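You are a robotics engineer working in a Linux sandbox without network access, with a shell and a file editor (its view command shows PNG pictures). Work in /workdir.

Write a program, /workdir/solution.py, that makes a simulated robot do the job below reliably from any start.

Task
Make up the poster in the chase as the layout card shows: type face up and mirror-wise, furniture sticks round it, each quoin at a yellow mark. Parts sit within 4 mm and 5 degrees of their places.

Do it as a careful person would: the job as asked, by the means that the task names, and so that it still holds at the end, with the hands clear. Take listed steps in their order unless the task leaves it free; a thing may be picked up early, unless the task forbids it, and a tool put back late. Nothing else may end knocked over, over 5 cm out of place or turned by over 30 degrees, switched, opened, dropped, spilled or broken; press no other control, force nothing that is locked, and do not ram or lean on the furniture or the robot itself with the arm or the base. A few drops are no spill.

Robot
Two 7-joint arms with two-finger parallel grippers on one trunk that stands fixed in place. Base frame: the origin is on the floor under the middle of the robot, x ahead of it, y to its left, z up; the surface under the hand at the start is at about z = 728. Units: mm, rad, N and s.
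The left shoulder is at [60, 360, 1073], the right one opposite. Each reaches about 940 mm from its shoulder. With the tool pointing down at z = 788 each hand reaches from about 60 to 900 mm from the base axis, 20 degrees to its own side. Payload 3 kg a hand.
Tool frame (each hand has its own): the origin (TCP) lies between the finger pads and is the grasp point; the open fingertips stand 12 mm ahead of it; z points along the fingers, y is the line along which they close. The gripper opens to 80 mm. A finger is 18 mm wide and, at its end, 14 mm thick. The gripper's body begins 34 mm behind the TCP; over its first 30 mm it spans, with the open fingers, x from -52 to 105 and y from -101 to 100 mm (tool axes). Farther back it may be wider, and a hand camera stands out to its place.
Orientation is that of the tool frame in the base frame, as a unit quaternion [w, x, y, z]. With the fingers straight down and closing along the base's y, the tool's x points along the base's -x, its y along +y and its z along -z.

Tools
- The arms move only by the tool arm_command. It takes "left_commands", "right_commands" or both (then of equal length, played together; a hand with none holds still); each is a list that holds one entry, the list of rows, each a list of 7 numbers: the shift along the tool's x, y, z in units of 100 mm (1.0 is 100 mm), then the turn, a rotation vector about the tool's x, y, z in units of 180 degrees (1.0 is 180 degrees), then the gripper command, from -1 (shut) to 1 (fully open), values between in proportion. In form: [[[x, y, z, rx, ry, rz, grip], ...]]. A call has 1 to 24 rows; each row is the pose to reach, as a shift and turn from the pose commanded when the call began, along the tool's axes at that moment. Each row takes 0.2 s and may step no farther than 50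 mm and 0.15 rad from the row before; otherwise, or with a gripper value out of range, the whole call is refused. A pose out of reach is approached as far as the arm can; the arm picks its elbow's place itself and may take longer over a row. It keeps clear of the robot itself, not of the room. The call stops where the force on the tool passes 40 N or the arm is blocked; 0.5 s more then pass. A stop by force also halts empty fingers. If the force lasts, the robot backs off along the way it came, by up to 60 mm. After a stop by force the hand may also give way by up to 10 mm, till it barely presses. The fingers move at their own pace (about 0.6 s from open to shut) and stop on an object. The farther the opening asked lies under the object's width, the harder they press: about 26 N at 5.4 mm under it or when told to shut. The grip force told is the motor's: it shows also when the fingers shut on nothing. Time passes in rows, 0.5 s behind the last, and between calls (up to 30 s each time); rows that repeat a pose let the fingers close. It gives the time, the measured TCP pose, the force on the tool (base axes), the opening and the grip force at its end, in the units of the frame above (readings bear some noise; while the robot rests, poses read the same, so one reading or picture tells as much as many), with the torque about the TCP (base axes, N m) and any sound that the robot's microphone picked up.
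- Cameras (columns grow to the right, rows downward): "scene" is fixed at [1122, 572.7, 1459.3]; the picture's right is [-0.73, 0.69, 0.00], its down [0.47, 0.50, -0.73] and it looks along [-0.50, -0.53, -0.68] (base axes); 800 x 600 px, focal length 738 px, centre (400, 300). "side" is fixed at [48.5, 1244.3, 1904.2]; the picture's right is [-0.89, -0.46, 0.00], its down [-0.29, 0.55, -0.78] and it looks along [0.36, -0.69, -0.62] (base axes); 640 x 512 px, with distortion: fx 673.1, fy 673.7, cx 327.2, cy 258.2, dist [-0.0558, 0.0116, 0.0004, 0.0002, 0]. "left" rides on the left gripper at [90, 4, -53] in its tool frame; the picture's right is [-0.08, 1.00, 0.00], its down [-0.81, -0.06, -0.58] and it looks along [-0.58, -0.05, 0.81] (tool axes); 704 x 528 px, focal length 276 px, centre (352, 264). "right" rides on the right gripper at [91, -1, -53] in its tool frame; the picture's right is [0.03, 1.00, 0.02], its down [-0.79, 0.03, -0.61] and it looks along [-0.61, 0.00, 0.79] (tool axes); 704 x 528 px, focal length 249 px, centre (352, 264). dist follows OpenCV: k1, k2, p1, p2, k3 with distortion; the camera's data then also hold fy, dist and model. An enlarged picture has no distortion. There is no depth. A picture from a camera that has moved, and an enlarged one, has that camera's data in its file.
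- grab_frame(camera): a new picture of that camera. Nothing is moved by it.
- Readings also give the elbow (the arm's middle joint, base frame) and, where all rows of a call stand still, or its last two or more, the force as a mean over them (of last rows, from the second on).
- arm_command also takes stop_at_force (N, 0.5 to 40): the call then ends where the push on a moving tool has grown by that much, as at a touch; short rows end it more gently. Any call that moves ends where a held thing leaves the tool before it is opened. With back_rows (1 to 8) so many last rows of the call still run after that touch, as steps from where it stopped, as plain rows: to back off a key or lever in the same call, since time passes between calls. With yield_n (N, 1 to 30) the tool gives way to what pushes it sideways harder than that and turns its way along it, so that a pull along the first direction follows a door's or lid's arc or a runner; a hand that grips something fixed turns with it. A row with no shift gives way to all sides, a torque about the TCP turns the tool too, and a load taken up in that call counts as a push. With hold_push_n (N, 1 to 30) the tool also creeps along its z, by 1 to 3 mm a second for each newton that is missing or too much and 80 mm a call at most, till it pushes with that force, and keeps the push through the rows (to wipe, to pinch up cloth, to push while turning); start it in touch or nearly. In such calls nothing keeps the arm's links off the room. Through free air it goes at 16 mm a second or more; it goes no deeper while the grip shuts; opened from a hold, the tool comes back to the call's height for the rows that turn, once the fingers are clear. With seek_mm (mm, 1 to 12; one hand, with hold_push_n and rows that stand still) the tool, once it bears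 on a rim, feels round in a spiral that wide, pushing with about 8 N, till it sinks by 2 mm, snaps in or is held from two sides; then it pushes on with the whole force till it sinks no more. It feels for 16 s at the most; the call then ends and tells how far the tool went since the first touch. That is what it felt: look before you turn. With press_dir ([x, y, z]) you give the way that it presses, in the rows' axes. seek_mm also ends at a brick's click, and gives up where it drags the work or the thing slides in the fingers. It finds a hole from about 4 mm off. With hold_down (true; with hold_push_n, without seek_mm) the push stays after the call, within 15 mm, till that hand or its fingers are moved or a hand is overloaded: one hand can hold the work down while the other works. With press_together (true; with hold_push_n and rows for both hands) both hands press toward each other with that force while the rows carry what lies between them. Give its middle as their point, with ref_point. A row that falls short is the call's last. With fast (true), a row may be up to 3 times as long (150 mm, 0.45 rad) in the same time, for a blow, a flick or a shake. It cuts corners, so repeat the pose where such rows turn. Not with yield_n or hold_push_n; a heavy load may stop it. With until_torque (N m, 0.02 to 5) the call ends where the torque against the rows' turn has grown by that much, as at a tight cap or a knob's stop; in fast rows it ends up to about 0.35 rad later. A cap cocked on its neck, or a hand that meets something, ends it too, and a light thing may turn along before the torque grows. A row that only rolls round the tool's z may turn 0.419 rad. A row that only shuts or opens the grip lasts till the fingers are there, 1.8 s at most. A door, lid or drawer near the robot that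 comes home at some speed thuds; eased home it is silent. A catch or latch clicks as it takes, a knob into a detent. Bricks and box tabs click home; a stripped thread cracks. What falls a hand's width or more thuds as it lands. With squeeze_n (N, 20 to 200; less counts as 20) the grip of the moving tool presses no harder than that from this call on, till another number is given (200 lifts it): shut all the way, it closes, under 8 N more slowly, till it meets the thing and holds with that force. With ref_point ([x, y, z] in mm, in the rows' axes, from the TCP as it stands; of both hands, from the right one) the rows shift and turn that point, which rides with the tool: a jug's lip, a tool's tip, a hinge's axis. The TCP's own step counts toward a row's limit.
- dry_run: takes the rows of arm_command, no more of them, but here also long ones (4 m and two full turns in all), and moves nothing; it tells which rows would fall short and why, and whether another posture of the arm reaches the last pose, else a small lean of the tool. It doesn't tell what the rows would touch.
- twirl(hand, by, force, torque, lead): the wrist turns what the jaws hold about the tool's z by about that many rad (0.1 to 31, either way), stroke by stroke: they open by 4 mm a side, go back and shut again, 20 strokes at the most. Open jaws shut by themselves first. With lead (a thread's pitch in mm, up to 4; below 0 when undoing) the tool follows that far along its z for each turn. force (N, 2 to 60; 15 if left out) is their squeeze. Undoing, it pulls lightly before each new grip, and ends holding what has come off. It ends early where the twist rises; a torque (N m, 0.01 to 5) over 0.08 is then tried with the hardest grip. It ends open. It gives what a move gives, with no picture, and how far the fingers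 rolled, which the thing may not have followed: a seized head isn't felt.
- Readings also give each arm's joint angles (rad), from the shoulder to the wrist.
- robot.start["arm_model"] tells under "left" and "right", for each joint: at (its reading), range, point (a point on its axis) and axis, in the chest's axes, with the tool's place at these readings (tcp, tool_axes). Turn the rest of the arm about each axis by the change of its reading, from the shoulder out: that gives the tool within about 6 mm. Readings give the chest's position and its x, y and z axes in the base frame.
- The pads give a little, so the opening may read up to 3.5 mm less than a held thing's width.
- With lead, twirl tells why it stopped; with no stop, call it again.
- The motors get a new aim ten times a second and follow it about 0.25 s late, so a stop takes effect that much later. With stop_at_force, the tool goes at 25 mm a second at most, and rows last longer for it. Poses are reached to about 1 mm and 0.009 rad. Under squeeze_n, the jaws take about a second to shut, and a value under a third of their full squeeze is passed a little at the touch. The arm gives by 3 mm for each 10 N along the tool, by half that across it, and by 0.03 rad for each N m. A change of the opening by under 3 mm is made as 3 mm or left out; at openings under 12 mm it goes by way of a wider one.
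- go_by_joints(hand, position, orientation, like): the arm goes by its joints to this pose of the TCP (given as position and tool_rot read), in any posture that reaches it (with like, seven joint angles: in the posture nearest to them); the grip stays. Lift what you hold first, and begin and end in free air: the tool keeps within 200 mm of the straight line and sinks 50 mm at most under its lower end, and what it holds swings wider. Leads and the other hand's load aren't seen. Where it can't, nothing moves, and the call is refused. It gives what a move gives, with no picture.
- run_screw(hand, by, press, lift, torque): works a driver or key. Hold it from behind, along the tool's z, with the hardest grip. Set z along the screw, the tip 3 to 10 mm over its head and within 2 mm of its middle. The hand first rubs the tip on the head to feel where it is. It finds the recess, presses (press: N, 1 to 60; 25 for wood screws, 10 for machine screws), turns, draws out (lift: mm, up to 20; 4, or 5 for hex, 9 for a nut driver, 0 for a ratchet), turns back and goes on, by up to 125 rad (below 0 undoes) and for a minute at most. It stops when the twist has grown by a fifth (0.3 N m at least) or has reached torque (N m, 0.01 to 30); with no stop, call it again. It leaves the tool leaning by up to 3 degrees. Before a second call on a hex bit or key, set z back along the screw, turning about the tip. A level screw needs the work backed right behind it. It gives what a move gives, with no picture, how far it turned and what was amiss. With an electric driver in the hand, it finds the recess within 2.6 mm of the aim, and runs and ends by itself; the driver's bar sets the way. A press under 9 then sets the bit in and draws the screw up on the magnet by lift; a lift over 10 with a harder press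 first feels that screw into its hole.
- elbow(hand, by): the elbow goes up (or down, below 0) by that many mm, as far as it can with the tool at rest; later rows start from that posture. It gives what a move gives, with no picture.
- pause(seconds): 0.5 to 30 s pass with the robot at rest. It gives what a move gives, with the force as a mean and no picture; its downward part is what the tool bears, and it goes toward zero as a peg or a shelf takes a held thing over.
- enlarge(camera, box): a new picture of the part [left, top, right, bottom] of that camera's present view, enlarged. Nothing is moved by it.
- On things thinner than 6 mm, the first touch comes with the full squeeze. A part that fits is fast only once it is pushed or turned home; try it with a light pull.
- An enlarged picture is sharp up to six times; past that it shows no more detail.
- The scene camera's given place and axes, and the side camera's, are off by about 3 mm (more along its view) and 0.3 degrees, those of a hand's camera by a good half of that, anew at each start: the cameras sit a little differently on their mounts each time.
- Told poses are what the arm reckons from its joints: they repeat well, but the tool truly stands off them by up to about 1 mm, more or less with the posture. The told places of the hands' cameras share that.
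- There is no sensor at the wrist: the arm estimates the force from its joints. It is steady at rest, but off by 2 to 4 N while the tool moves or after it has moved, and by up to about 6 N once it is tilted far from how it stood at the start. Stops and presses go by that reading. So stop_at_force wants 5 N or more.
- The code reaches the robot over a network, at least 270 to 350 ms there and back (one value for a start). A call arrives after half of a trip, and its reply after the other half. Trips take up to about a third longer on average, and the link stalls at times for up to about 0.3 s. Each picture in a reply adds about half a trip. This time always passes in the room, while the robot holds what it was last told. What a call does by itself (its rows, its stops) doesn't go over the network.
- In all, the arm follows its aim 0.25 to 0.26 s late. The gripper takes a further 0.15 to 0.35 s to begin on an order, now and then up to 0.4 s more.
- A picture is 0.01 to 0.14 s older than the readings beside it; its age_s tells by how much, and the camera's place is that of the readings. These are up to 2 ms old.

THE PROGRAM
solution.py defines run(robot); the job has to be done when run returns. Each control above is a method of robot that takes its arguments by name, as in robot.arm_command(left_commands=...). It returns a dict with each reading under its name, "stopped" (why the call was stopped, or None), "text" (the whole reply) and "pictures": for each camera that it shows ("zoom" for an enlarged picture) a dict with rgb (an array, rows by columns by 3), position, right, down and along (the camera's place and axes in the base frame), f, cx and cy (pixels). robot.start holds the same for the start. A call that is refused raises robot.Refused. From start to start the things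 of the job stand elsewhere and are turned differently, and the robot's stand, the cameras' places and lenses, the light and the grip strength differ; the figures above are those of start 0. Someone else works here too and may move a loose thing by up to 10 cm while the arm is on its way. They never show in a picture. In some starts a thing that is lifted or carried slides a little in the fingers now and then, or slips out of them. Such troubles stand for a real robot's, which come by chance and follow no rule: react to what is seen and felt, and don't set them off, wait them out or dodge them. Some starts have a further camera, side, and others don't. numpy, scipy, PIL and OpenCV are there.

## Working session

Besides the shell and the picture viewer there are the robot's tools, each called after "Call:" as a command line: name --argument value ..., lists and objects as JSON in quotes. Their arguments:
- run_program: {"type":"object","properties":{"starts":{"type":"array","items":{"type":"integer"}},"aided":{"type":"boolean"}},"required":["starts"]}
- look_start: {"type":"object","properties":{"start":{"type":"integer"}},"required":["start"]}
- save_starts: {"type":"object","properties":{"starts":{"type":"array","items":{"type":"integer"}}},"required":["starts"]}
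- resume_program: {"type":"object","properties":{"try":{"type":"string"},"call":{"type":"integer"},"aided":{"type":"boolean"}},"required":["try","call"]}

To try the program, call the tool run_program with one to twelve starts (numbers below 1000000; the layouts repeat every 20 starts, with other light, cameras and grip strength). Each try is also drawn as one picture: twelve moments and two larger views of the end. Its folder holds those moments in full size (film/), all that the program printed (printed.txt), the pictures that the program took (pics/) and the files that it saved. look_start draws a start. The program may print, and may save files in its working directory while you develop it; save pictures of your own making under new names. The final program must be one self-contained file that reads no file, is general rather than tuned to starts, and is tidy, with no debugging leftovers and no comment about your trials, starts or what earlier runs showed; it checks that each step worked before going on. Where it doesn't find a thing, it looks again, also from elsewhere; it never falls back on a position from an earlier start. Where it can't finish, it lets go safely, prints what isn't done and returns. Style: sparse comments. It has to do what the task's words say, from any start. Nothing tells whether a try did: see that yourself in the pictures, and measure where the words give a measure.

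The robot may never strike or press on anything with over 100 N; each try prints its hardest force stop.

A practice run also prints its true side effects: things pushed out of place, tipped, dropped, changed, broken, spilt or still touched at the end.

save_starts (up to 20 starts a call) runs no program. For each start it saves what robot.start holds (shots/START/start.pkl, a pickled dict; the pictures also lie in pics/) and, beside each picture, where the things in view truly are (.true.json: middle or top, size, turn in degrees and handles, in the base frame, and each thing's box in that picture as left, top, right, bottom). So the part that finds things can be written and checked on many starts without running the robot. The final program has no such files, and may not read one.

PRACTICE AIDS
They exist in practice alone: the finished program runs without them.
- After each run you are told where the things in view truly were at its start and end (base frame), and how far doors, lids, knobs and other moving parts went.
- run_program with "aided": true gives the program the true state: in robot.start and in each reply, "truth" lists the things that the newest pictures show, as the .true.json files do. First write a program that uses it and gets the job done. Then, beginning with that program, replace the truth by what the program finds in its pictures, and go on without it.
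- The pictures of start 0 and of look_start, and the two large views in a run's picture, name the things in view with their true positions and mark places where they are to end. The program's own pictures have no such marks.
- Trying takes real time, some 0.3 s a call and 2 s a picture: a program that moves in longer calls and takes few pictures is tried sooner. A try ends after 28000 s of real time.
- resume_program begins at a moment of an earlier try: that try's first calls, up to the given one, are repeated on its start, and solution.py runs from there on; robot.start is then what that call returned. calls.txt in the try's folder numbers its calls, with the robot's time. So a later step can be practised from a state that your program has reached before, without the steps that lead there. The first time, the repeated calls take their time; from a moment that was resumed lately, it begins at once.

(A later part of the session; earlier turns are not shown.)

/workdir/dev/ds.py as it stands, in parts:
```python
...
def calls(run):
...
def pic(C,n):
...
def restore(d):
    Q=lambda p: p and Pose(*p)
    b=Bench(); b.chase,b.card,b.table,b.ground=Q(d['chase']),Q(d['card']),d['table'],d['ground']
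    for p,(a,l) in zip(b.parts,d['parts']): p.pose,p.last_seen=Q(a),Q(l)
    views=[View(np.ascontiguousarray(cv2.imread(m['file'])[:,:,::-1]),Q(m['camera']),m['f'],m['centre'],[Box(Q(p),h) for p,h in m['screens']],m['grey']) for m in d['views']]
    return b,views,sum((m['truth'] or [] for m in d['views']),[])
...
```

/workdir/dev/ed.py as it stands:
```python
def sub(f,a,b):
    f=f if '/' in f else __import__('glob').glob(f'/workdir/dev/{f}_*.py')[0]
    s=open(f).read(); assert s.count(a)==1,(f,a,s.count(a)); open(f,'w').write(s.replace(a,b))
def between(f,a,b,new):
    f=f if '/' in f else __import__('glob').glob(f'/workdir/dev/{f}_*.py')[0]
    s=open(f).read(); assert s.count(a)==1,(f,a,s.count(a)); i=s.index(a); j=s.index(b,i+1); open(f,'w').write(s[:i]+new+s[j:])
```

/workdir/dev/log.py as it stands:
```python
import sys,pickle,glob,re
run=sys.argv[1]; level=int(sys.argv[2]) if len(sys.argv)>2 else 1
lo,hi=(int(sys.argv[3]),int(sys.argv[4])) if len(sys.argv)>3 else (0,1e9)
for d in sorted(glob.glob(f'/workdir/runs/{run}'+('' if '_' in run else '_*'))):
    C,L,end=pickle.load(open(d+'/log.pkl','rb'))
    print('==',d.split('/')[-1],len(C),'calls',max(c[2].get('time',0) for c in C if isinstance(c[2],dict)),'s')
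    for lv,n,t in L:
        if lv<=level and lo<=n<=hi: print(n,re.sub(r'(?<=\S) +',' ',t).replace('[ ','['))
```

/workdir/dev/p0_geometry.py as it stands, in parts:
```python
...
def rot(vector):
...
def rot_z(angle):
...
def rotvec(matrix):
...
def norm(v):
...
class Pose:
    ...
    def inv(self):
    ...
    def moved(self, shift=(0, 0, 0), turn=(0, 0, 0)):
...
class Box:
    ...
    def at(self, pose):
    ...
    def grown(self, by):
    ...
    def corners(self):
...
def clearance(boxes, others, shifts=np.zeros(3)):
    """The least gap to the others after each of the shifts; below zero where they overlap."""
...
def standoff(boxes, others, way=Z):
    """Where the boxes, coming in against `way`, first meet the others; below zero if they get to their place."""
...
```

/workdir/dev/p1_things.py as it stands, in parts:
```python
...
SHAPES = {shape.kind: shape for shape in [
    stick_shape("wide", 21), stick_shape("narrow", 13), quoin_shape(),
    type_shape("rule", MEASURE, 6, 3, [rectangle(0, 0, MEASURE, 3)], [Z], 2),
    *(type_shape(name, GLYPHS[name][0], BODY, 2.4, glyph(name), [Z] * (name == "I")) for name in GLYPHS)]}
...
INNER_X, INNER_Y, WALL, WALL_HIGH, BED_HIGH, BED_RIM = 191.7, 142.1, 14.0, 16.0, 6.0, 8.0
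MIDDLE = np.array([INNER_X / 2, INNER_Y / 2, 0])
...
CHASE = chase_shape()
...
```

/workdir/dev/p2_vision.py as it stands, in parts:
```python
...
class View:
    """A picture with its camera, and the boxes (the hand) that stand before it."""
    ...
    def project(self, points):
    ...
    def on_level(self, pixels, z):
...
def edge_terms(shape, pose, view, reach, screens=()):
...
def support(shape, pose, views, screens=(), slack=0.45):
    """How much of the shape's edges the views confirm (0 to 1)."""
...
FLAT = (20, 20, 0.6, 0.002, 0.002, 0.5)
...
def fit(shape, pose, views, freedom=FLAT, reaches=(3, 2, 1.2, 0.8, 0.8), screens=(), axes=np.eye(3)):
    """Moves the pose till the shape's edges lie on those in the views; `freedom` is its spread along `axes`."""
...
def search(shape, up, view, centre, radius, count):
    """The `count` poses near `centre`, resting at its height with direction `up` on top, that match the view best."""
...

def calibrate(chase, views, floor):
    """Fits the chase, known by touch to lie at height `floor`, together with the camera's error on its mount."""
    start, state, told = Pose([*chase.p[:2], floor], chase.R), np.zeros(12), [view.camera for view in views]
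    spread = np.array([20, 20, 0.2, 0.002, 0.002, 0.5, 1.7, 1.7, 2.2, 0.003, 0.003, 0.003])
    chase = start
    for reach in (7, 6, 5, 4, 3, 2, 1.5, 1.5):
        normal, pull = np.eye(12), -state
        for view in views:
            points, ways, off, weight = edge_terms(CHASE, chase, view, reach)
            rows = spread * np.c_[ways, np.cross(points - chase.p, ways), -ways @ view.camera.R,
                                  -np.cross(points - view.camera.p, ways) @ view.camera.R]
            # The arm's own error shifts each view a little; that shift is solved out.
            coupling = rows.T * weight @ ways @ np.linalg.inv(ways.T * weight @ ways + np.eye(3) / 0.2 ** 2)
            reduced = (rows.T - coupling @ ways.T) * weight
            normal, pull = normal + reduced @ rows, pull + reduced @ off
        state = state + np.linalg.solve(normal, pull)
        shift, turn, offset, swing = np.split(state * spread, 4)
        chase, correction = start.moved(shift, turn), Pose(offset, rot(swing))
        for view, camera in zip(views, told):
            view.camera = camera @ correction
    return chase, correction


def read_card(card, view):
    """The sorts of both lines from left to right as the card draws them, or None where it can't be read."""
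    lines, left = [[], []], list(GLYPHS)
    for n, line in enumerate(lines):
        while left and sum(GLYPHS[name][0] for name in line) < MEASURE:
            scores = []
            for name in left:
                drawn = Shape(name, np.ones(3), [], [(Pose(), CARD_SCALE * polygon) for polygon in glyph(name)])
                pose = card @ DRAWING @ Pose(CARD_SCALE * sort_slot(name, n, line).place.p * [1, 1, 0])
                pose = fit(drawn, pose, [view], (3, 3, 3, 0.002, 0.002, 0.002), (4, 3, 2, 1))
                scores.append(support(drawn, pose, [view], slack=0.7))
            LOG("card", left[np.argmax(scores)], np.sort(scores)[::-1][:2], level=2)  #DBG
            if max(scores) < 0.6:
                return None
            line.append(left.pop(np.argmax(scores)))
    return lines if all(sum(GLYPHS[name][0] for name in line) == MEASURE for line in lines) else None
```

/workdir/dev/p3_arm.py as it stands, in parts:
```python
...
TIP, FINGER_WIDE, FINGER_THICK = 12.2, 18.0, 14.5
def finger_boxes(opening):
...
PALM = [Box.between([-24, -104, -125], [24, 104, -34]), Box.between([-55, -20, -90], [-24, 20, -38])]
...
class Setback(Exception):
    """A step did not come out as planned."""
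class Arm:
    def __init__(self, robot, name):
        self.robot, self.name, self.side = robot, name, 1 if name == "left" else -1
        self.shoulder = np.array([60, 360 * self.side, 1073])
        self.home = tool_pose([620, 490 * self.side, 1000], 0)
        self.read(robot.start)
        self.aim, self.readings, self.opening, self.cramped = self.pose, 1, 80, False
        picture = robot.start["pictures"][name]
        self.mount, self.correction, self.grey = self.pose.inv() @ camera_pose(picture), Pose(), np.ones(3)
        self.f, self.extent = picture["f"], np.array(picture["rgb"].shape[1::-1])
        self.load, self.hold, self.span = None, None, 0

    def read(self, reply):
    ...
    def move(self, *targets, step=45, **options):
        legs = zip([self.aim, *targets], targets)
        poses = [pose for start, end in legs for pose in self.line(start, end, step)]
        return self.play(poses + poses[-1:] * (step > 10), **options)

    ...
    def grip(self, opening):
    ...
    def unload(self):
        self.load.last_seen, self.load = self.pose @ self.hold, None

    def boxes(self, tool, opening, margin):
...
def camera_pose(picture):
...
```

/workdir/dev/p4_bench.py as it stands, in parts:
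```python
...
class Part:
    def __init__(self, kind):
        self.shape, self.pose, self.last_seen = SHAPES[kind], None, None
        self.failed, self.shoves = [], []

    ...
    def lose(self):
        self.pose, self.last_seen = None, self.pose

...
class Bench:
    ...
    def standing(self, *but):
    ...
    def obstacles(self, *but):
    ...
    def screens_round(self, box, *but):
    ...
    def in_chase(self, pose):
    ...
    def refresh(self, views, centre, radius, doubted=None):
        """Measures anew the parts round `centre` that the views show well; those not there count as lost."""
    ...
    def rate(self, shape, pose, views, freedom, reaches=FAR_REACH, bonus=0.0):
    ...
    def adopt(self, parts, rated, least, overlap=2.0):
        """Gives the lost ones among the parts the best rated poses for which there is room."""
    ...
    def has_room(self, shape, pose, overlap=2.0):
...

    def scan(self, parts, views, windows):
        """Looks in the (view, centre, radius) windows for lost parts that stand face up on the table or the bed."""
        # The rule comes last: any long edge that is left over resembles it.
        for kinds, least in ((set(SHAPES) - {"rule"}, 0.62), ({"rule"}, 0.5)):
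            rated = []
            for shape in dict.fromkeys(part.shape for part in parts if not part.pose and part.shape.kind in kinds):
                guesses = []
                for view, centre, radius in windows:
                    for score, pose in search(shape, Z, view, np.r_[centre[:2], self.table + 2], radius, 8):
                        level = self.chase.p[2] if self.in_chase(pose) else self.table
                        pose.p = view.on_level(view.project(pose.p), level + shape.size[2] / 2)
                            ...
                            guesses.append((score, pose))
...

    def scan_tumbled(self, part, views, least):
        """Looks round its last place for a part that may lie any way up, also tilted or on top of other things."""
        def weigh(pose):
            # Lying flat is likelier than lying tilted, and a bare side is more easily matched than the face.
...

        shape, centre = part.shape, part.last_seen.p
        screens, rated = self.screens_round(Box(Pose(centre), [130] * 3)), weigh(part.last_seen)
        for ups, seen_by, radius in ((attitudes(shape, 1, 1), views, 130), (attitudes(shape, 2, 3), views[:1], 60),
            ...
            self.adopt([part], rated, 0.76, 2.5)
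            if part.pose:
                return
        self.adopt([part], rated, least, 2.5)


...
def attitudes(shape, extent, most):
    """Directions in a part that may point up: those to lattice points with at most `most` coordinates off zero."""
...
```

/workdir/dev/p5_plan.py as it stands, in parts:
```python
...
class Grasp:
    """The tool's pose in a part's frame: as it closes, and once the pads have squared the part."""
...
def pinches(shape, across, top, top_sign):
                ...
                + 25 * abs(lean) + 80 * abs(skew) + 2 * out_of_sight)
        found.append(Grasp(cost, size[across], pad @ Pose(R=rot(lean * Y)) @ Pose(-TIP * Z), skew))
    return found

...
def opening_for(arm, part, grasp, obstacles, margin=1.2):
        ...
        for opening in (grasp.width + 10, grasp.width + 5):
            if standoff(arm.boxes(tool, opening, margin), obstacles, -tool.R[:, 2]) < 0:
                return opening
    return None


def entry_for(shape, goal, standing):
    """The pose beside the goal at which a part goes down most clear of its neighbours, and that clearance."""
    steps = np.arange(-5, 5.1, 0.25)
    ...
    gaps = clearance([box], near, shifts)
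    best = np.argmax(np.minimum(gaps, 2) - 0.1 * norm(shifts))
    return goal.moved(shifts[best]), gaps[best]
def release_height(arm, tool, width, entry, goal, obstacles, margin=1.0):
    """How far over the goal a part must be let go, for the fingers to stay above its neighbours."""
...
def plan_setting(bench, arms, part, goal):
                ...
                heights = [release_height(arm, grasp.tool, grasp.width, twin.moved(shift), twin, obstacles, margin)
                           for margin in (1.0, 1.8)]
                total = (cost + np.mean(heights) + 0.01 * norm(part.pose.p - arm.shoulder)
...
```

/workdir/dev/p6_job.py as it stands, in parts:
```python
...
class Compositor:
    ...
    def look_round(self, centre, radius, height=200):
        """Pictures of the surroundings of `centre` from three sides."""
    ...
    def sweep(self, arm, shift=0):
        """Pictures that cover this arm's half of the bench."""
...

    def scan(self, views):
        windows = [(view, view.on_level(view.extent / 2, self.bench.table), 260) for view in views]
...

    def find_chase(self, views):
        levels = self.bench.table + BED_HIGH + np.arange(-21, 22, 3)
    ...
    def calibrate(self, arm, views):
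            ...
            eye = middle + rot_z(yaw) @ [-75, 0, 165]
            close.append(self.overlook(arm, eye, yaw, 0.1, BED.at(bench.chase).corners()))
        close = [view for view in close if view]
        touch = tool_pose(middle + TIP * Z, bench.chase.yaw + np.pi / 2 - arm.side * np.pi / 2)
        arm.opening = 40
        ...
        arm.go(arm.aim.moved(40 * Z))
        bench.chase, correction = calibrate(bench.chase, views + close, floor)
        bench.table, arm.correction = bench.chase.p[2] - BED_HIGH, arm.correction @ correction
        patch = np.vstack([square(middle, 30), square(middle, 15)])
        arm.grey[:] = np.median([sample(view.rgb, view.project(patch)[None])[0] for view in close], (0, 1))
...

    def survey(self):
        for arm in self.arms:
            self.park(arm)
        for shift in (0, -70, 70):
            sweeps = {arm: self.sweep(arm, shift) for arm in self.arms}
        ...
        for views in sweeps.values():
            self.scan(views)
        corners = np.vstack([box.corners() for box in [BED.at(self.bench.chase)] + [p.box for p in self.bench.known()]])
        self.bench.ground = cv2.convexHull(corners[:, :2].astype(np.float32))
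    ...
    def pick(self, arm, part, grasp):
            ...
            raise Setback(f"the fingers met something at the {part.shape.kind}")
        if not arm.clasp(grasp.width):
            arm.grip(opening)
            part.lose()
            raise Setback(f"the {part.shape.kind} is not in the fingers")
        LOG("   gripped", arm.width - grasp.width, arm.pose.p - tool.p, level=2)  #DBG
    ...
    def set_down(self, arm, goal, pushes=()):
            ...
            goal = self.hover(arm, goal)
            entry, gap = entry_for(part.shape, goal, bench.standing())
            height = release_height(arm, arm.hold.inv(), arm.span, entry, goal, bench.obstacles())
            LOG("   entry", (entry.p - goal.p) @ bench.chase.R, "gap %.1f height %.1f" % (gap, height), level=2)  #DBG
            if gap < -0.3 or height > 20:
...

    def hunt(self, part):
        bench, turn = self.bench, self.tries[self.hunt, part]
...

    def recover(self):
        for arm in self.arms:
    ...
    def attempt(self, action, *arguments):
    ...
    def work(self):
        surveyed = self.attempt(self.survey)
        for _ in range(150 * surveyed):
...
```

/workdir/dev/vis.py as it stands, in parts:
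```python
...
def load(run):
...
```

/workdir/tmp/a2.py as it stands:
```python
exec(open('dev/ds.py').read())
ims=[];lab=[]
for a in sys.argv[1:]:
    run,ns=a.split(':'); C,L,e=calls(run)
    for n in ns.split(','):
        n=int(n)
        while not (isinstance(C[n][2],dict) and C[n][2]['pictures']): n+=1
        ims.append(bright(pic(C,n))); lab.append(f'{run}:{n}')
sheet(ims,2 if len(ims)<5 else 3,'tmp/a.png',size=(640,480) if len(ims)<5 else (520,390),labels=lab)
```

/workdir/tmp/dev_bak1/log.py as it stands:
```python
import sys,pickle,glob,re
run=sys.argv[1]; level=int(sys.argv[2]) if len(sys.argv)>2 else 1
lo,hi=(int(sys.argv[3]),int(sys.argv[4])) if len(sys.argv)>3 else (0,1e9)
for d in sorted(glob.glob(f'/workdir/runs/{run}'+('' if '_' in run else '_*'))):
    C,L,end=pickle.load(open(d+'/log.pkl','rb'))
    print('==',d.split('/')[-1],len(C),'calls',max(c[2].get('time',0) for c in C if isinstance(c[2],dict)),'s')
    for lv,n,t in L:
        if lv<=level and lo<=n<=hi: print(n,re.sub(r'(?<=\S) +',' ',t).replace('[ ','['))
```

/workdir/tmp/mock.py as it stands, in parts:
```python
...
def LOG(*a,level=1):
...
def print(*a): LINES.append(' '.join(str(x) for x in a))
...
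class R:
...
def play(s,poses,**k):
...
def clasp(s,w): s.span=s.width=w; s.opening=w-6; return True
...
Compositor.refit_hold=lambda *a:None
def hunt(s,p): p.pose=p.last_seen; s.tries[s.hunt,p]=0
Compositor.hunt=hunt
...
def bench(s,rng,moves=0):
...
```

```bash
cd /workdir && python3 tmp/tr.py 015_start16:I,N,wide:128:167 left | head -22;  python3 tmp/tr.py 015_start16:I,N,wide:152:167 right | head -22; python3 tmp/a2.py 015_start16:129,138,140,142,144,153,162,164,166
```

```text
128 wide [12.  72.   7.5] yaw 90 tilt 0 | wide [ 91.1 132.1   7.3] yaw -0 tilt 0 | N [67.7 99.9 11.4] yaw -0 tilt 0 | I [91.8 99.1 42.4] yaw -0 tilt 1
     128 arm_c [91.4 99.4 58.9] [-0.5  0.5 -0.7] 40.9
130 wide [12.  72.   7.5] yaw 90 tilt 0 | wide [ 91.1 132.1   7.3] yaw -0 tilt 0 | N [67.7 99.9 11.4] yaw -0 tilt 0 | I [92.9 98.2 44.4] yaw 1 tilt 0
     130 arm_c [92.8 98.4 61.4] [-0.8  1.1 -0.8] 40.9
131 wide [12.  72.   7.5] yaw 90 tilt 0 | wide [ 91.1 132.1   7.3] yaw -0 tilt 0 | N [67.7 99.9 11.4] yaw -0 tilt 0 | I [92.9 98.2 38.4] yaw 1 tilt 0
     131 arm_c [92.9 98.1 54.8] [-0.1  0.3  0.2] 40.9
132 wide [12.  72.   7.5] yaw 90 tilt 0 | wide [ 91.1 132.1   7.3] yaw -0 tilt 0 | N [67.7 99.9 11.4] yaw -0 tilt 0 | I [93.8 99.2 19.4] yaw 1 tilt 1
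     132 arm_c [93.4 99.3 36.3] [ 0.3 -0.8 -0.8] 40.9
133 wide [11.  72.   7.5] yaw 90 tilt 0 | wide [ 91.1 132.1   7.3] yaw -0 tilt 0 | N [67.7 99.9 11.4] yaw 1 tilt 0 | I [91.8 99.1 19.4] yaw 1 tilt 1
     133 arm_c [91.6 98.5 36.3] [ 2.9 -0.5 -0.6] 40.9
134 wide [11.  72.   7.5] yaw 90 tilt 0 | wide [ 91.1 132.1   7.3] yaw -0 tilt 0 | N [67.7 99.9 11.4] yaw 1 tilt 0 | I [ 91.7 100.1  20.4] yaw 1 tilt 1
     134 arm_c [ 91.7 100.   36.4] [ 2.9 -2.1 -0.9] 40.9
135 wide [12.  72.   7.5] yaw 90 tilt 0 | wide [ 91.1 132.1   7.3] yaw -0 tilt 0 | N [67.7 99.9 11.4] yaw -0 tilt 0 | I [111.8 100.1   7.3] yaw 180 tilt 90
     135 arm_c [ 90.8 100.9  36.8] [ 0.3 -1.  -0.2] 45.9
     136 arm_c [ 91.3 100.5  55.7] [ 0.  -0.6 -0.7] 45.9
     137 arm_c [ 90.7 101.   90.7] [-0.4  0.3 -0.4] 80.1
     139 arm_c [-13.  140.8 131.3] [ 0.4 -0.4 -1.3] 80.1
     141 arm_c [ 90.5  66.  131.2] [ 0.6  1.  -0.4] 80.1
     143 arm_c [190.6  66.8 151.9] [ 0.1 -0.6 -0.9] 80.1
     145 arm_c [-491.9   47.3  258.3] [ 0.4  0.5 -0.6] 80.1
     146 arm_c [-492.1   47.   258.1] [-0.1  0.7 -0. ] 80.1
     148 arm_c [-491.8   47.2  258.2] [ 0.   1.  -0.4] 80.1
152 wide [12.  72.   7.5] yaw 90 tilt 0 | wide [ 91.1 132.1   7.3] yaw -0 tilt 0 | N [67.7 99.9 11.4] yaw -0 tilt 0 | I [111.8 100.1   7.3] yaw 180 tilt 90
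     152 arm_c [111.7 100.7  65.5] [-1.4  1.4  0.5] 80.1
     154 arm_c [111.7 100.7  65.5] [-1.5  1.4  0.5] 52.1
     155 arm_c [111.4  95.2  38.2] [-0.9  0.5 -0.8] 52.1
     156 arm_c [111.3  99.4  23.2] [-1.4 -1.5  0.7] 52.1
157 wide [12.  72.   7.5] yaw 90 tilt 0 | wide [ 91.1 132.1   7.3] yaw -0 tilt 1 | N [67.7 99.9 11.4] yaw -0 tilt 0 | I [110.7 101.    8.3] yaw 261 tilt 90
     157 arm_c [110.4  95.4  22.6] [  0.1 -14.5   3.1] 38.9
158 wide [12.  72.   7.5] yaw 90 tilt 0 | wide [ 91.2 130.1  11.3] yaw -0 tilt 19 | N [67.9 96.9 11.4] yaw -0 tilt 0 | I [110.7 101.1  22.3] yaw 269 tilt 90
     158 arm_c [110.8  95.9  42.8] [  0.6 -11.6   2.2] 38.1
159 wide [12.  72.   7.5] yaw 90 tilt 0 | wide [ 91.3 128.1   7.3] yaw -0 tilt 0 | N [67.9 95.9 11.4] yaw -0 tilt 0 | I [109.8  80.    7.4] yaw 260 tilt 90
     159 arm_c [ 45.4 -83.5  48.3] [ 0.4  0.6 -0.5] 36.1
     160 arm_c [ 45.7 -83.   88.1] [ 0.4 -0.9 -1.6] 36.1
     161 arm_c [141.3 -38.9 134. ] [-0.6 -1.3  0. ] 79.5
     163 arm_c [  45.4 -124.2  134.8] [-0.4 -1.1 -0.2] 79.5
     165 arm_c [-58.3 -48.9 134.3] [ 0.5 -0.7  1.3] 79.5
```

View /workdir/tmp/a.png

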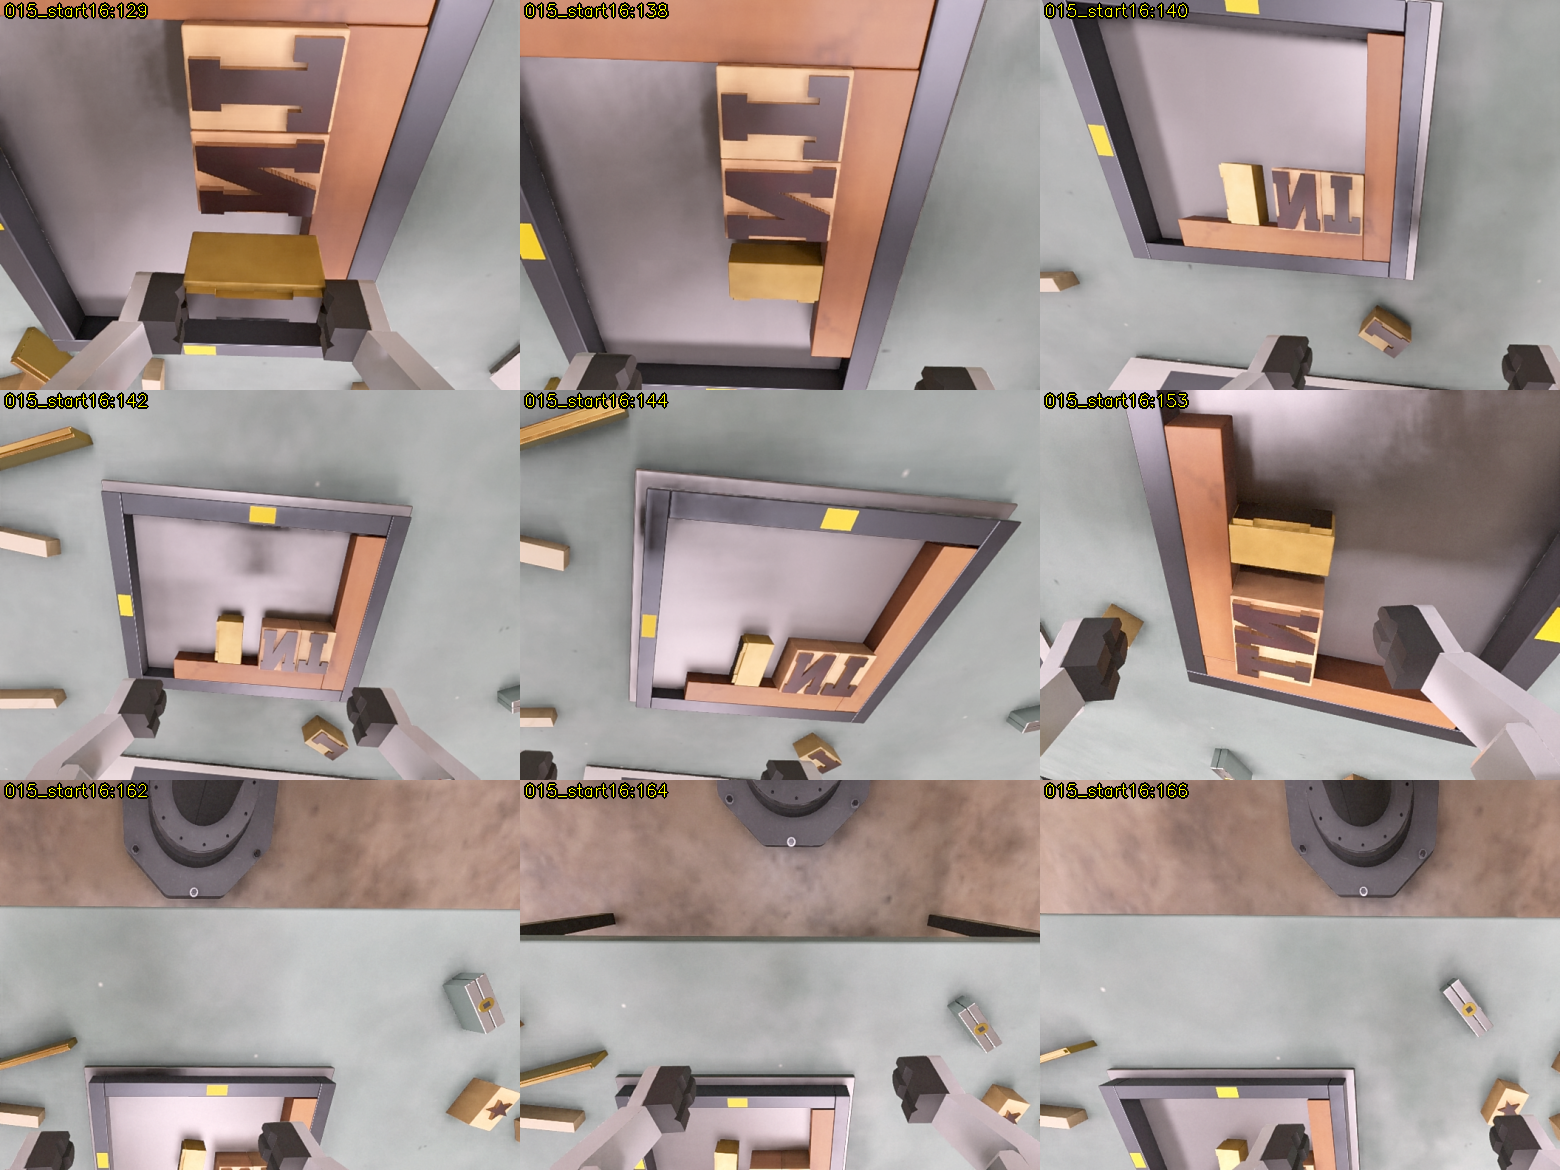

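```bash
cd /workdir && cat > tmp/ed1.py <<'E'
exec(open('dev/ed.py').read())
between('p2','def calibrate(chase, views, floor):','def read_card(','''def locate(chase, view):
    """The chase as this view alone shows it; the many starts keep the fit from taking the bed's rim for a wall."""
    guesses = [fit(CHASE, chase.moved(shift), [view], (20, 20, 20, 0.005, 0.005, 0.5), (4, 3, 2, 1.5))
               for shift in itertools.product((-9, -3, 3, 9), (-9, -3, 3, 9), (-5, 0, 5))]
    return max(guesses, key=lambda pose: support(CHASE, pose, [view]))


def calibrate(chase, close, far, floor):
    """Fits the chase, known by touch to lie at height `floor`, together with the camera's error on its mount."""
    start, state, views = Pose([*chase.p[:2], floor], chase.R), np.zeros(12), close + far
    spread = np.array([20, 20, 0.2, 0.002, 0.002, 0.5, 1.7, 1.7, 2.2, 0.003, 0.003, 0.003])
    told, unused = [view.camera for view in views], np.zeros((3, 3))
    rows = spread * np.block([[np.eye(3), unused, -view.camera.R, unused] for view in close])
    off = np.concatenate([locate(start, view)(MIDDLE) - start(MIDDLE) for view in close])
    normal, pull = np.eye(12) + 4 * rows.T @ rows, 4 * rows.T @ off
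    for reach in (3, 3, 2, 2, 1.5, 1.5, 1.5):
        state = state + np.linalg.solve(normal, pull)
        shift, turn, offset, swing = np.split(state * spread, 4)
        chase, correction = start.moved(shift, turn), Pose(offset, rot(swing))
        normal, pull = np.eye(12), -state
        for view, camera in zip(views, told):
            view.camera = camera @ correction
            points, ways, off, weight = edge_terms(CHASE, chase, view, reach)
            rows = spread * np.c_[ways, np.cross(points - chase.p, ways), -ways @ view.camera.R,
                                  -np.cross(points - view.camera.p, ways) @ view.camera.R]
            # The arm's own error shifts each view a little; that shift is solved out.
            coupling = rows.T * weight @ ways @ np.linalg.inv(ways.T * weight @ ways + np.eye(3) / 0.2 ** 2)
            reduced = (rows.T - coupling @ ways.T) * weight
            normal, pull = normal + reduced @ rows, pull + reduced @ off
    return chase, correction


''')
sub('p6','''BED.at(bench.chase).corners()))
        close = [view for view in close if view]
''','''BED.grown(12).at(bench.chase).corners()))
        close = [view for view in close if view]
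        if not close:
            raise Setback(f"the {arm.name} hand can't look at the chase")
''')
sub('p6','''        bench.chase, correction = calibrate(bench.chase, views + close, floor)
        bench.table, arm.correction = bench.chase.p[2] - BED_HIGH, arm.correction @ correction
''','''        chase, correction = calibrate(bench.chase, close, views, floor)
        if support(CHASE, chase, close) < 0.68:
            raise Setback(f"the {arm.name} hand's pictures of the chase do not agree")
        bench.chase, bench.table, arm.correction = chase, chase.p[2] - BED_HIGH, arm.correction @ correction
''')
sub('p6','''    def survey(self):
        for arm in self.arms:
''','''    def survey(self):
        self.recover()
        for arm in self.arms:
''')
sub('p6','''surveyed = self.attempt(self.survey)''','''surveyed = any(self.attempt(self.survey) for _ in range(3))''')
E
python3 tmp/ed1.py; cat > tmp/c2.py <<'E'
exec(open('dev/ds.py').read())
rng=np.random.default_rng(int(sys.argv[1]))
for run in sys.argv[2:]:
    run=os.path.basename(run); C,L,e=calls(run)
    cal=[(n,t.split()) for lv,n,t in L if t.startswith('calibrated')]
    ch0=Pose(*e['chase']); out=[]
    for n,t in cal:
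        hand,floor=t[1],float(t[2])
        ks=[k for k in range(1,n) if C[k][0]=='enlarge' and C[k][1]['camera']==hand]
        def mk(k):
            p=C[k][2]['pictures']['zoom']; r=C[k-1][2]
            tool=Pose(r[hand+'_position'],Rotation.from_quat(np.roll(r[hand+'_tool_rot'],-1)).as_matrix())
            return View(pic(C,k),camera_pose(p),p['f'],[p['cx']-.5,p['cy']-.5],[b.grown(1).at(tool) for b in finger_boxes(r[hand+'_grip_width'])+PALM])
        far,close=[mk(k) for k in ks[:4]],[mk(k) for k in ks[-3:]]
        ch,cor=calibrate(ch0,close,far,floor); cams=[v.camera for v in close+far]; s0=support(CHASE,ch,close); es=[]
        for i in range(4):
            E=Pose(rng.normal(0,1,3)*[2.5,2.5,3.5],rot(rng.normal(0,.004,3)))
            for v,c in zip(close+far,cams): v.camera=c@E
            c2,k2=calibrate(ch.moved([*rng.normal(0,4,2),0],Z*rng.normal(0,.008)),close,far,floor)
            es.append('%.2f/%.1f'%(support(CHASE,c2,close),norm(c2(MIDDLE)-ch(MIDDLE))))
        print(run,hand,'%.2f'%s0,t[-2],cor.p,1000*rotvec(cor.R),*es,flush=True)
E
(timeout 570 python3 tmp/c2.py 1 runs/015_* > tmp/o1.txt 2>&1 & timeout 570 python3 tmp/c2.py 2 runs/010_* runs/014_* > tmp/o2.txt 2>&1; wait); cat tmp/o1.txt tmp/o2.txt
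```

```text
015_start10 right 0.86 0.86 [ 0.33  0.47 -2.13] [ 0.71 -0.98  0.38] 0.86/0.0 0.87/0.0 0.86/0.0 0.87/0.0
015_start10 left 0.88 0.88 [0.22 2.49 0.36] [2.41 0.58 1.44] 0.88/0.1 0.88/0.1 0.87/0.1 0.88/0.0
015_start13 right 0.88 0.88 [-0.88  0.45  0.85] [ 1.87 -0.37 -1.61] 0.88/0.1 0.88/0.1 0.88/0.1 0.88/0.1
015_start13 left 0.86 0.85 [-0.82  2.22 -1.85] [ 0.66  3.8  -0.28] 0.85/0.0 0.85/0.0 0.86/0.0 0.86/0.0
015_start14 right 0.91 0.91 [-1.12 -0.06  2.  ] [0.94 0.06 0.61] 0.91/0.1 0.91/0.1 0.91/0.1 0.91/0.0
015_start14 left 0.90 0.90 [ 0.33  0.22 -0.9 ] [ 2.1  -1.22  1.22] 0.90/0.0 0.90/0.1 0.90/0.1 0.89/0.0
015_start15 right 0.88 0.46 [ 0.8   0.77 -5.75] [-2.42 -3.13  0.47] 0.87/0.2 0.88/0.1 0.88/0.2 0.87/0.2
015_start15 left 0.83 0.83 [-1.26  0.86  4.45] [-3.17  0.26  2.88] 0.83/0.1 0.83/0.0 0.84/0.1 0.83/0.1
015_start16 right 0.89 0.89 [ 1.28 -0.58 -4.91] [-1.06 -4.95  0.63] 0.89/0.0 0.89/0.1 0.90/0.1 0.88/0.1
015_start16 left 0.86 0.86 [0.67 1.54 0.18] [-0.24  2.82 -0.73] 0.86/0.0 0.87/0.1 0.86/0.1 0.86/0.0
015_start17 right 0.90 0.90 [ 1.02 -1.54  0.54] [-0.45  1.76  0.27] 0.90/0.0 0.89/0.1 0.89/0.0 0.90/0.0
015_start17 left 0.86 0.86 [-1.09  1.82  1.7 ] [ 0.09 -1.12 -3.48] 0.86/0.0 0.86/0.1 0.86/0.0 0.86/0.0
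015_start18 right 0.87 0.87 [-1.24 -0.24  1.37] [-1.44 -0.23 -0.66] 0.87/0.1 0.86/0.1 0.87/0.1 0.87/0.0
015_start18 left 0.89 0.89 [-1.97 -0.87 -1.4 ] [-0.23 -0.96 -2.29] 0.90/0.0 0.90/0.0 0.89/0.0 0.90/0.0
015_start19 right 0.83 0.83 [ 0.74  0.81 -0.53] [ 1.68 -3.88 -0.88] 0.83/0.1 0.83/0.0 0.50/6.9 0.84/0.1
015_start19 left 0.87 0.87 [ 0.49  0.48 -0.03] [-1.04  2.4   3.42] 0.88/0.2 0.87/0.1 0.88/0.1 0.88/0.2
010_start1 right 0.82 0.82 [0.45 0.13 2.08] [ 1.3  -2.43 -0.25] 0.82/0.1 0.82/0.0 0.83/0.1 0.82/0.0
010_start1 left 0.85 0.85 [1.99 0.36 1.67] [-2.05  1.33 -0.43] 0.84/0.1 0.84/0.0 0.85/0.1 0.84/0.1
010_start4 right 0.91 0.91 [ 0.7  -0.86 -3.59] [5.69 2.71 1.24] 0.91/0.1 0.91/0.0 0.91/0.0 0.91/0.0
010_start4 left 0.86 0.86 [ 1.48 -0.49  1.41] [2.84 0.75 0.29] 0.86/0.1 0.86/0.0 0.86/0.0 0.86/0.0
010_start5 right 0.84 0.84 [ 0.63 -1.07 -4.36] [ 1.24 -0.54  2.84] 0.84/0.1 0.84/0.0 0.85/0.1 0.85/0.1
010_start5 left 0.88 0.87 [ 0.06 -0.67  4.5 ] [ 1.15 -1.33  1.64] 0.88/0.0 0.88/0.1 0.88/0.1 0.88/0.1
010_start6 right 0.88 0.88 [-0.06  1.28 -2.04] [-0.94  3.9  -0.37] 0.87/0.1 0.49/7.3 0.88/0.1 0.88/0.1
010_start6 left 0.86 0.86 [-1.47  2.32  2.93] [ 0.87 -0.16 -0.51] 0.86/0.1 0.87/0.1 0.86/0.1 0.86/0.1
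010_start7 right 0.87 0.86 [-1.03 -0.27 -1.32] [-2.39  1.54 -1.27] 0.86/0.0 0.86/0.0 0.86/0.1 0.86/0.0
010_start7 left 0.83 0.83 [-0.12  2.16  0.17] [ 1.04 -1.19 -4.18] 0.83/0.1 0.83/0.0 0.83/0.1 0.82/0.1
010_start8 right 0.87 0.87 [0.78 0.71 1.09] [ 2.   -2.06 -1.43] 0.88/0.1 0.87/0.0 0.87/0.0 0.88/0.1
010_start8 left 0.88 0.88 [ 0.88 -0.06  1.9 ] [ 1.59  0.91 -1.87] 0.88/0.1 0.88/0.1 0.88/0.0 0.43/7.1
014_start10 right 0.89 0.89 [ 0.14  0.58 -2.05] [ 0.23 -0.71 -0.12] 0.89/0.1 0.90/0.1 0.89/0.2 0.89/0.0
014_start10 left 0.86 0.86 [0.38 2.56 0.37] [2.5  0.02 1.21] 0.87/0.1 0.86/0.1 0.87/0.0 0.86/0.1
014_start11 right 0.90 0.90 [ 1.28 -1.01 -0.78] [-0.48 -0.98  0.56] 0.91/0.0 0.90/0.1 0.90/0.1 0.90/0.1
014_start11 left 0.90 0.90 [ 0.73  0.9  -0.93] [ 0.85 -0.84 -0.87] 0.89/0.0 0.89/0.0 0.89/0.1 0.89/0.0
014_start2 right 0.88 0.88 [ 1.53  2.49 -3.93] [-0.98  0.75  0.87] 0.88/0.0 0.88/0.1 0.88/0.2 0.88/0.1
014_start2 left 0.85 0.85 [0.54 0.92 2.35] [-1.14  1.3   2.69] 0.85/0.1 0.86/0.1 0.85/0.1 0.85/0.0
014_start9 right 0.90 0.90 [-0.79  0.84  2.58] [ 0.28 -0.92  2.47] 0.90/0.0 0.90/0.1 0.91/0.0 0.89/0.1
014_start9 left 0.86 0.86 [ 1.29 -0.09 -1.71] [ 3.2  -2.22 -0.51] 0.85/0.1 0.85/0.1 0.84/0.1 0.85/0.0
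```

```bash
cd /workdir && cat > tmp/ed1.py <<'E'
exec(open('dev/ed.py').read())
between('p2','''    guesses = [fit(CHASE, chase.moved(shift)''','def calibrate(','''    for step in (9, 7, 4):
        guesses = [fit(CHASE, chase.moved(shift), [view], (20, 20, 20, 0.002, 0.002, 0.5), (4, 3, 2, 1.5))
                   for shift in itertools.product((-step, 0, step), repeat=3)]
        best = max(guesses, key=lambda pose: support(CHASE, pose, [view]))
        chase = Pose(best.p, rot_z(best.yaw))
    return best


''')
# grasps
sub('p5','''        found.append(Grasp(cost, size[across], pad @ Pose(R=rot(lean * Y)) @ Pose(-TIP * Z), skew))
''','''        if depth - abs(skew) * size[across] / 2 > 3.6:
            found.append(Grasp(cost, size[across], pad @ Pose(R=rot(lean * Y)) @ Pose(-TIP * Z), skew))
''')
sub('p5','''            if standoff(arm.boxes(tool, opening, margin), obstacles, -tool.R[:, 2]) < 0:
                return opening
''','''            boxes = arm.boxes(tool, opening, margin) + arm.boxes(tool, grasp.width, margin / 2)[:2]
            if standoff(boxes, obstacles, -tool.R[:, 2]) < 0:
                return opening
''')
sub('p5','''for margin in (1.0, 1.8)]''','''for margin in (1.0, 1.8, 2.8)]''')
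sub('p5','''def entry_for(shape, goal, standing):
    """The pose beside the goal at which a part goes down most clear of its neighbours, and that clearance."""''','''def entry_for(shape, goal, standing, wanted=2):
    """The pose beside the goal at which a part goes down most clear of its neighbours, and that clearance."""''')
sub('p5','np.minimum(gaps, 2)','np.minimum(gaps, wanted)')
sub('p6','''            entry, gap = entry_for(part.shape, goal, bench.standing())
            height = release_height(arm, arm.hold.inv(), arm.span, entry, goal, bench.obstacles())
''','''            entries = [entry_for(part.shape, goal, bench.standing(), wanted) for wanted in (2, 3.5)]
            heights = [release_height(arm, arm.hold.inv(), arm.span, entry, goal, bench.obstacles())
                       for entry, _ in entries]
            wider = int(heights[1] < heights[0] - 2)
            (entry, gap), height = entries[wider], heights[wider]
''')
sub('p6','''        if not arm.clasp(grasp.width):
            arm.grip(opening)
            part.lose()
            raise Setback(f"the {part.shape.kind} is not in the fingers")''','''        if not arm.clasp(grasp.width) or norm(arm.pose.p - tool.p) > 3:
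            arm.grip(opening)
            part.lose()
            raise Setback(f"the {part.shape.kind} is not in the fingers")''')
# leads
sub('p3','''        self.load, self.hold, self.span = None, None, 0
''','''        self.load, self.hold, self.span, self.trail = None, None, 0, []
''')
sub('p3','''        return self.play(poses + poses[-1:] * (step > 10), **options)''','''        self.trail = [self.aim] + poses
        return self.play(poses + poses[-1:] * (step > 10), **options)''')
sub('p3','''        self.load.last_seen, self.load = self.pose @ self.hold, None''','''        self.load.leads, self.load = [tool @ self.hold for tool in [self.pose] + self.trail], None''')
sub('p4','''        self.shape, self.pose, self.last_seen = SHAPES[kind], None, None
        self.failed, self.shoves = [], []''','''        self.shape, self.pose = SHAPES[kind], None
        self.leads, self.failed, self.shoves = [], [], []''')
sub('p4','''self.pose, self.last_seen = None, self.pose''','''self.pose, self.leads = None, [self.pose]''')
between('p4','''    def scan(self, parts, views, windows):''','''        def weigh(pose):''','''    def sightings(self, shape, up, views):
        """Rated poses, anywhere in the views, that lie flat on the table or the bed with direction `up` on top."""
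        guesses = []
        for view in views:
            for score, pose in search(shape, up, view, view.on_level(view.extent / 2, self.table + 2), 260, 8):
                level = self.chase.p[2] if self.in_chase(pose) else self.table
                pose.p = view.on_level(view.project(pose.p), level + np.abs(up) @ shape.size / 2)
                if score > 0.6 and self.has_room(shape, pose, 4):
                    guesses.append((score, pose))
        return [self.rate(shape, pose.moved(turn=half * Z), views, FLAT)
                for _, pose in sorted(guesses, key=lambda entry: -entry[0])[:12] for half in (0, np.pi)]

    def scan(self, views):
        """Looks for the lost parts that stand face up. The rule comes last: any long edge left over resembles it."""
        for kinds, least in ((set(SHAPES) - {"rule"}, 0.62), ({"rule"}, 0.5)):
            shapes = dict.fromkeys(part.shape for part in self.parts if not part.pose and part.shape.kind in kinds)
            self.adopt(self.parts, [entry for shape in shapes for entry in self.sightings(shape, Z, views)], least)

    def suspects(self, shape, views):
        rated = [entry for up in attitudes(shape, 1, 1) for entry in self.sightings(shape, up, views)]
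        return [pose for belief, _, pose in sorted(rated, key=lambda entry: -entry[0])[:8] if belief > 0.45]

    def scan_tumbled(self, part, lead, views):
        """Rates poses near the lead, any way up, also tilted or on top of other things; adopts a clear match."""
''')
sub('p4','''        shape, centre = part.shape, part.last_seen.p
        screens, rated = self.screens_round(Box(Pose(centre), [130] * 3)), weigh(part.last_seen)''','''        shape, centre = part.shape, lead.p
        screens, rated = self.screens_round(Box(Pose(centre), [130] * 3)), weigh(lead)''')
sub('p4','''            if part.pose:
                return
        self.adopt([part], rated, least, 2.5)
''','''            if part.pose:
                break
        return rated
''')
between('p6','''    def scan(self, views):''','''    def find_chase(''','')
sub('p6','''            self.scan(views)
''','''            self.bench.scan(views)
''')
between('p6','''    def hunt(self, part):''','''    def recover(self):''','''    def leads(self, part, turn):
        """Where to look for a lost part: where it was last, in the chase, and at whatever resembles it from afar."""
        bench = self.bench
        yield from part.leads
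        if turn > 1 or not part.leads:
            for arm in self.arms:
                views = [] if part.pose else self.sweep(arm, (0, -70, 70)[turn % 3])
                bench.scan(views)
                yield from bench.suspects(part.shape, [] if part.pose else views)
            yield bench.chase @ Pose(MIDDLE + 10 * Z)

    def hunt(self, part):
        bench, turn, visits, rated = self.bench, self.tries[self.hunt, part], [], []
        for lead in self.leads(part, turn):
            if not part.pose and all(norm((lead.p - centre)[:2]) > 70 for centre, _ in visits):
                visits.append((lead.p, self.look_round(lead.p, 170, (260, 200, 160)[turn % 3])))
                rated += bench.scan_tumbled(part, lead, visits[-1][1])
        bench.adopt([part], rated, 0.66 if turn == 1 else 0.55, 2.5)
        LOG("   found", len(visits), part.pose and ("%.2f" % part.belief, part.pose.p - bench.table * Z, part.pose.R[2]))  #DBG
        for centre, views in visits:
            bench.refresh(views, centre, 110)
        if part.pose:
            self.tries[self.hunt, part] = 0

''')
E
python3 tmp/ed1.py; grep -n "last_seen" dev/*.py tmp/mock.py | head; sed -i 's/p.pose,p.last_seen=Q(a),Q(l)/p.pose,p.last_seen,p.leads=Q(a),Q(l),[Q(l)]*bool(l)/' dev/ds.py; sed -i 's/p.pose=p.last_seen/p.pose=p.leads[0]/' tmp/mock.py
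timeout 570 python3 tmp/c2.py 2 runs/010_* > tmp/o2.txt 2>&1; cat tmp/o2.txt; for s in 10 13 14 17 18 19; do python3 dev/log.py 015_start$s 1 | grep -v "play.*changed by\|calibrated" | cut -c1-150; done
```

```text
dev/collect.py:15:            d=dict(what=name,run=run,n=R.n,chase=P(b.chase),card=P(b.card),table=b.table,ground=b.ground,parts=[(P(p.pose),P(p.last_seen)) for p in b.parts])
dev/collect.py:24:        out.append(dict(what='hold',run=run,n=R.n,chase=P(b.chase),card=P(b.card),table=b.table,ground=b.ground,parts=[(P(p.pose),P(p.last_seen)) for p in b.parts],views=[view.meta],kind=arm.load.shape.kind,tool=P(arm.pose),hold=P(arm.hold)))
dev/ds.py:76:    for p,(a,l) in zip(b.parts,d['parts']): p.pose,p.last_seen=Q(a),Q(l)
tmp/mock.py:25:def hunt(s,p): p.pose=p.last_seen; s.tries[s.hunt,p]=0
010_start1 right 0.82 0.82 [0.45 0.12 2.08] [ 1.28 -2.42 -0.26] 0.82/0.1 0.82/0.0 0.43/4.6 0.82/0.0
010_start1 left 0.85 0.85 [1.99 0.36 1.67] [-2.05  1.33 -0.43] 0.40/5.3 0.84/0.0 0.49/5.3 0.83/0.1
010_start4 right 0.91 0.91 [ 0.71 -0.86 -3.59] [5.71 2.69 1.22] 0.91/0.1 0.91/0.0 0.91/0.0 0.91/0.1
010_start4 left 0.86 0.86 [ 1.47 -0.48  1.41] [2.84 0.77 0.37] 0.86/0.1 0.86/0.0 0.86/0.0 0.86/0.0
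010_start5 right 0.84 0.84 [ 0.63 -1.07 -4.36] [ 1.26 -0.54  2.88] 0.84/0.1 0.84/0.0 0.85/0.1 0.85/0.1
010_start5 left 0.88 0.87 [ 0.07 -0.67  4.5 ] [ 1.17 -1.36  1.61] 0.88/0.0 0.88/0.1 0.88/0.1 0.88/0.1
010_start6 right 0.88 0.88 [-0.04  1.29 -2.02] [-0.88  3.78 -0.43] 0.32/3.2 0.48/5.1 0.88/0.1 0.88/0.1
010_start6 left 0.86 0.86 [-1.47  2.32  2.93] [ 0.87 -0.16 -0.51] 0.44/5.2 0.87/0.1 0.86/0.1 0.85/0.1
010_start7 right 0.87 0.86 [-1.03 -0.26 -1.32] [-2.39  1.55 -1.26] 0.86/0.0 0.45/4.6 0.86/0.1 0.38/7.3
010_start7 left 0.83 0.83 [-0.13  2.16  0.17] [ 1.04 -1.18 -4.18] 0.83/0.1 0.83/0.0 0.83/0.1 0.82/0.1
010_start8 right 0.87 0.87 [0.78 0.71 1.09] [ 2.01 -2.07 -1.41] 0.88/0.1 0.87/0.0 0.87/0.0 0.88/0.1
010_start8 left 0.88 0.88 [ 0.88 -0.06  1.9 ] [ 1.59  0.92 -1.89] 0.88/0.1 0.88/0.1 0.88/0.0 0.37/5.6
== 015_start10 388 calls 823.8 s
65    slide wide [-43.25 -55.04 0. ] press 3.2 short 0.5 [0. -0. 0.]
69    play right None [-3.2 -2.6 -9.1] [-0. 0.01 0. ]
71 CHORE inspect [] 1
77 CHORE fill ['head stick'] 2
79 SETBACK no room for the fingers at the wide
80 CHORE inspect [] 2
86 CHORE fill ['head stick'] 3
310    refresh S [0.46 0.48] 0.87 [-0.91 -3.34 0.28]
379 CHORE inspect [] 3
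385    refresh rule [0.66 0.64] 0.75 [2.96 -1.21 0.63]
386 open []
== 015_start13 409 calls 859.9 s
223    hold 0.80 42 [-0.03 0.15 2.93] [-0.21 0.37 0.31]
283    hold 0.89 42 [0.19 -0.01 2.66] [-0.28 -0.09 0.05]
338    play left the held thing left the tool; the commanded [-55.75 78.48 0.35] [-0. 0. -0.5]
338 SETBACK stopped in row 6 (left hand): the held thing left the tool; the commanded pose is now the 
339 CHORE hunt ['quoin'] 1
346    found ('0.80', array([539.85, 149.67, 8.39]), array([0., 0., 1.]))
346    refresh rule [0.63 0.63] 0.66 [-2.92 0.58 -0.33]
346    refresh star [0.65 0.65] 0.52 [0.01 -0.54 -0.16]
346    refresh E [0.68 0.68] 0.57 [0.02 -0.63 -0.14]
346    refresh L [0.64 0.65] 0.46 [-0.08 -0.46 0.1 ]
346 CHORE inspect [] 1
352    refresh rule [0.52 0.53] 0.67 [2.46 -0.03 0.73]
352 CHORE nudge ['foot stick', 'narrow'] 1
356    slide narrow [1.43 0.43 0. ] press 0 short -0.7 [-0.1 0.34 0. ]
360 CHORE inspect [] 2
367    refresh I [0.72 0.71] 0.51 [0.86 -0. 0.18]
367 CHORE fill ['foot quoin'] 2
393    hold 0.93 42 [0.89 -0.37 2.72] [0.07 0.91 -0.22]
400 CHORE inspect [] 3
406    refresh rule [0.71 0.72] 0.63 [-0.13 -0.1 0.61]
407 open []
== 015_start14 457 calls 947.7 s
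43 CHORE rearrange ['narrow'] 1
51 CHORE lay_aside ['right'] 1
51    aside narrow [0. 0. 1.] [580. -300. 743.36]
69    play right the held thing left the tool; the commanded [-4.04 -288.46 0.62] [-0. -0.01 -1.13]
69 SETBACK stopped in row 5 (right hand): the held thing left the tool; the commanded pose is now the
70 CHORE hunt ['wide'] 1
76    found ('0.93', array([676.83, -301.31, 9.98]), array([0., 0., -1.]))
76 CHORE inspect [] 1
82 CHORE fill ['left stick'] 2
102    refresh wide [0. 0.] -0.04 None
102 SETBACK the wide has moved
103 CHORE hunt ['wide'] 1
109    found ('0.95', array([734.97, -265.11, 9.69]), array([0., -0., -1.]))
109 CHORE inspect [] 2
115 CHORE fill ['head stick'] 2
215    play left the held thing left the tool; the commanded [30.24 193.78 2.09] [0.06 -0.03 -0.75]
215 SETBACK stopped in row 13 (left hand): the held thing left the tool; the commanded pose is now the
216 CHORE hunt ['P'] 1
222    found ('0.92', array([762.53, 143.78, 12.12]), array([-0., 0., 1.]))
222 CHORE inspect [] 3
228 CHORE fill ['sort P'] 2
250    refresh narrow [0.37 0.72] 0.90 [4.6 0.09 -0.05]
386 CHORE lay_aside ['left'] 1
386    aside narrow [0. 0. 1.] [760. 140. 743.36]
395 CHORE fill ['right stick'] 2
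448 CHORE inspect [] 4
455 open []
== 015_start17 402 calls 852.0 s
347 CHORE nudge ['right stick', 'narrow'] 1
352    slide narrow [-0.33 3.08 -0. ] press 0 short 0.4 [0.35 0.04 -0. ]
356 CHORE inspect [] 1
362 CHORE nudge ['right stick', 'narrow'] 2
365    slide narrow [-0.33 3.08 -0. ] press 0 short 0.1 [0.35 0.04 -0. ]
369    refresh wide [0.72 0.72] 0.68 [0.72 -0.21 0.1 ]
369 CHORE inspect [] 2
393 CHORE inspect [] 3
400 open []
== 015_start18 366 calls 757.9 s
185    hold 0.84 42 [0.4 0.68 -3.06] [0.55 -2.23 0.27]
357 CHORE inspect [] 1
364 open []
== 015_start19 386 calls 809.7 s
100    refresh wide [0.71 0.72] 0.59 [-0.24 0.56 0.21]
177    refresh rule [0.69 0.69] 0.54 [-0.15 0.22 0.57]
184    hold 0.74 42 [0.3 -0.29 -0.46] [-0.12 -0.05 -0.1 ]
305    refresh I [0.62 0.62] 0.50 [0.09 0.17 0.41]
305    refresh P [0.6 0.59] 0.55 [0.19 -0.27 0.18]
305    refresh S [0.69 0.7 ] 0.66 [-0.37 1.31 -0.11]
305 CHORE nudge ['rule', 'rule'] 1
308    slide rule [3.68 1.47 0. ] press 3.2 short 0.3 [0. -0. 0.]
312    refresh rule [0.6 0.69] 0.64 None
312    refresh I [0.71 0.71] 0.63 [0.57 0.04 0.05]
312 CHORE hunt ['rule'] 1
318    found ('0.82', array([553.87, -90.1 , 18.36]), array([-0., -0., 1.]))
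318 CHORE inspect [] 1
360    refresh star [0.65 0.65] 0.66 [0.21 -0.2 0.13]
376 CHORE inspect [] 2
384 open []
```

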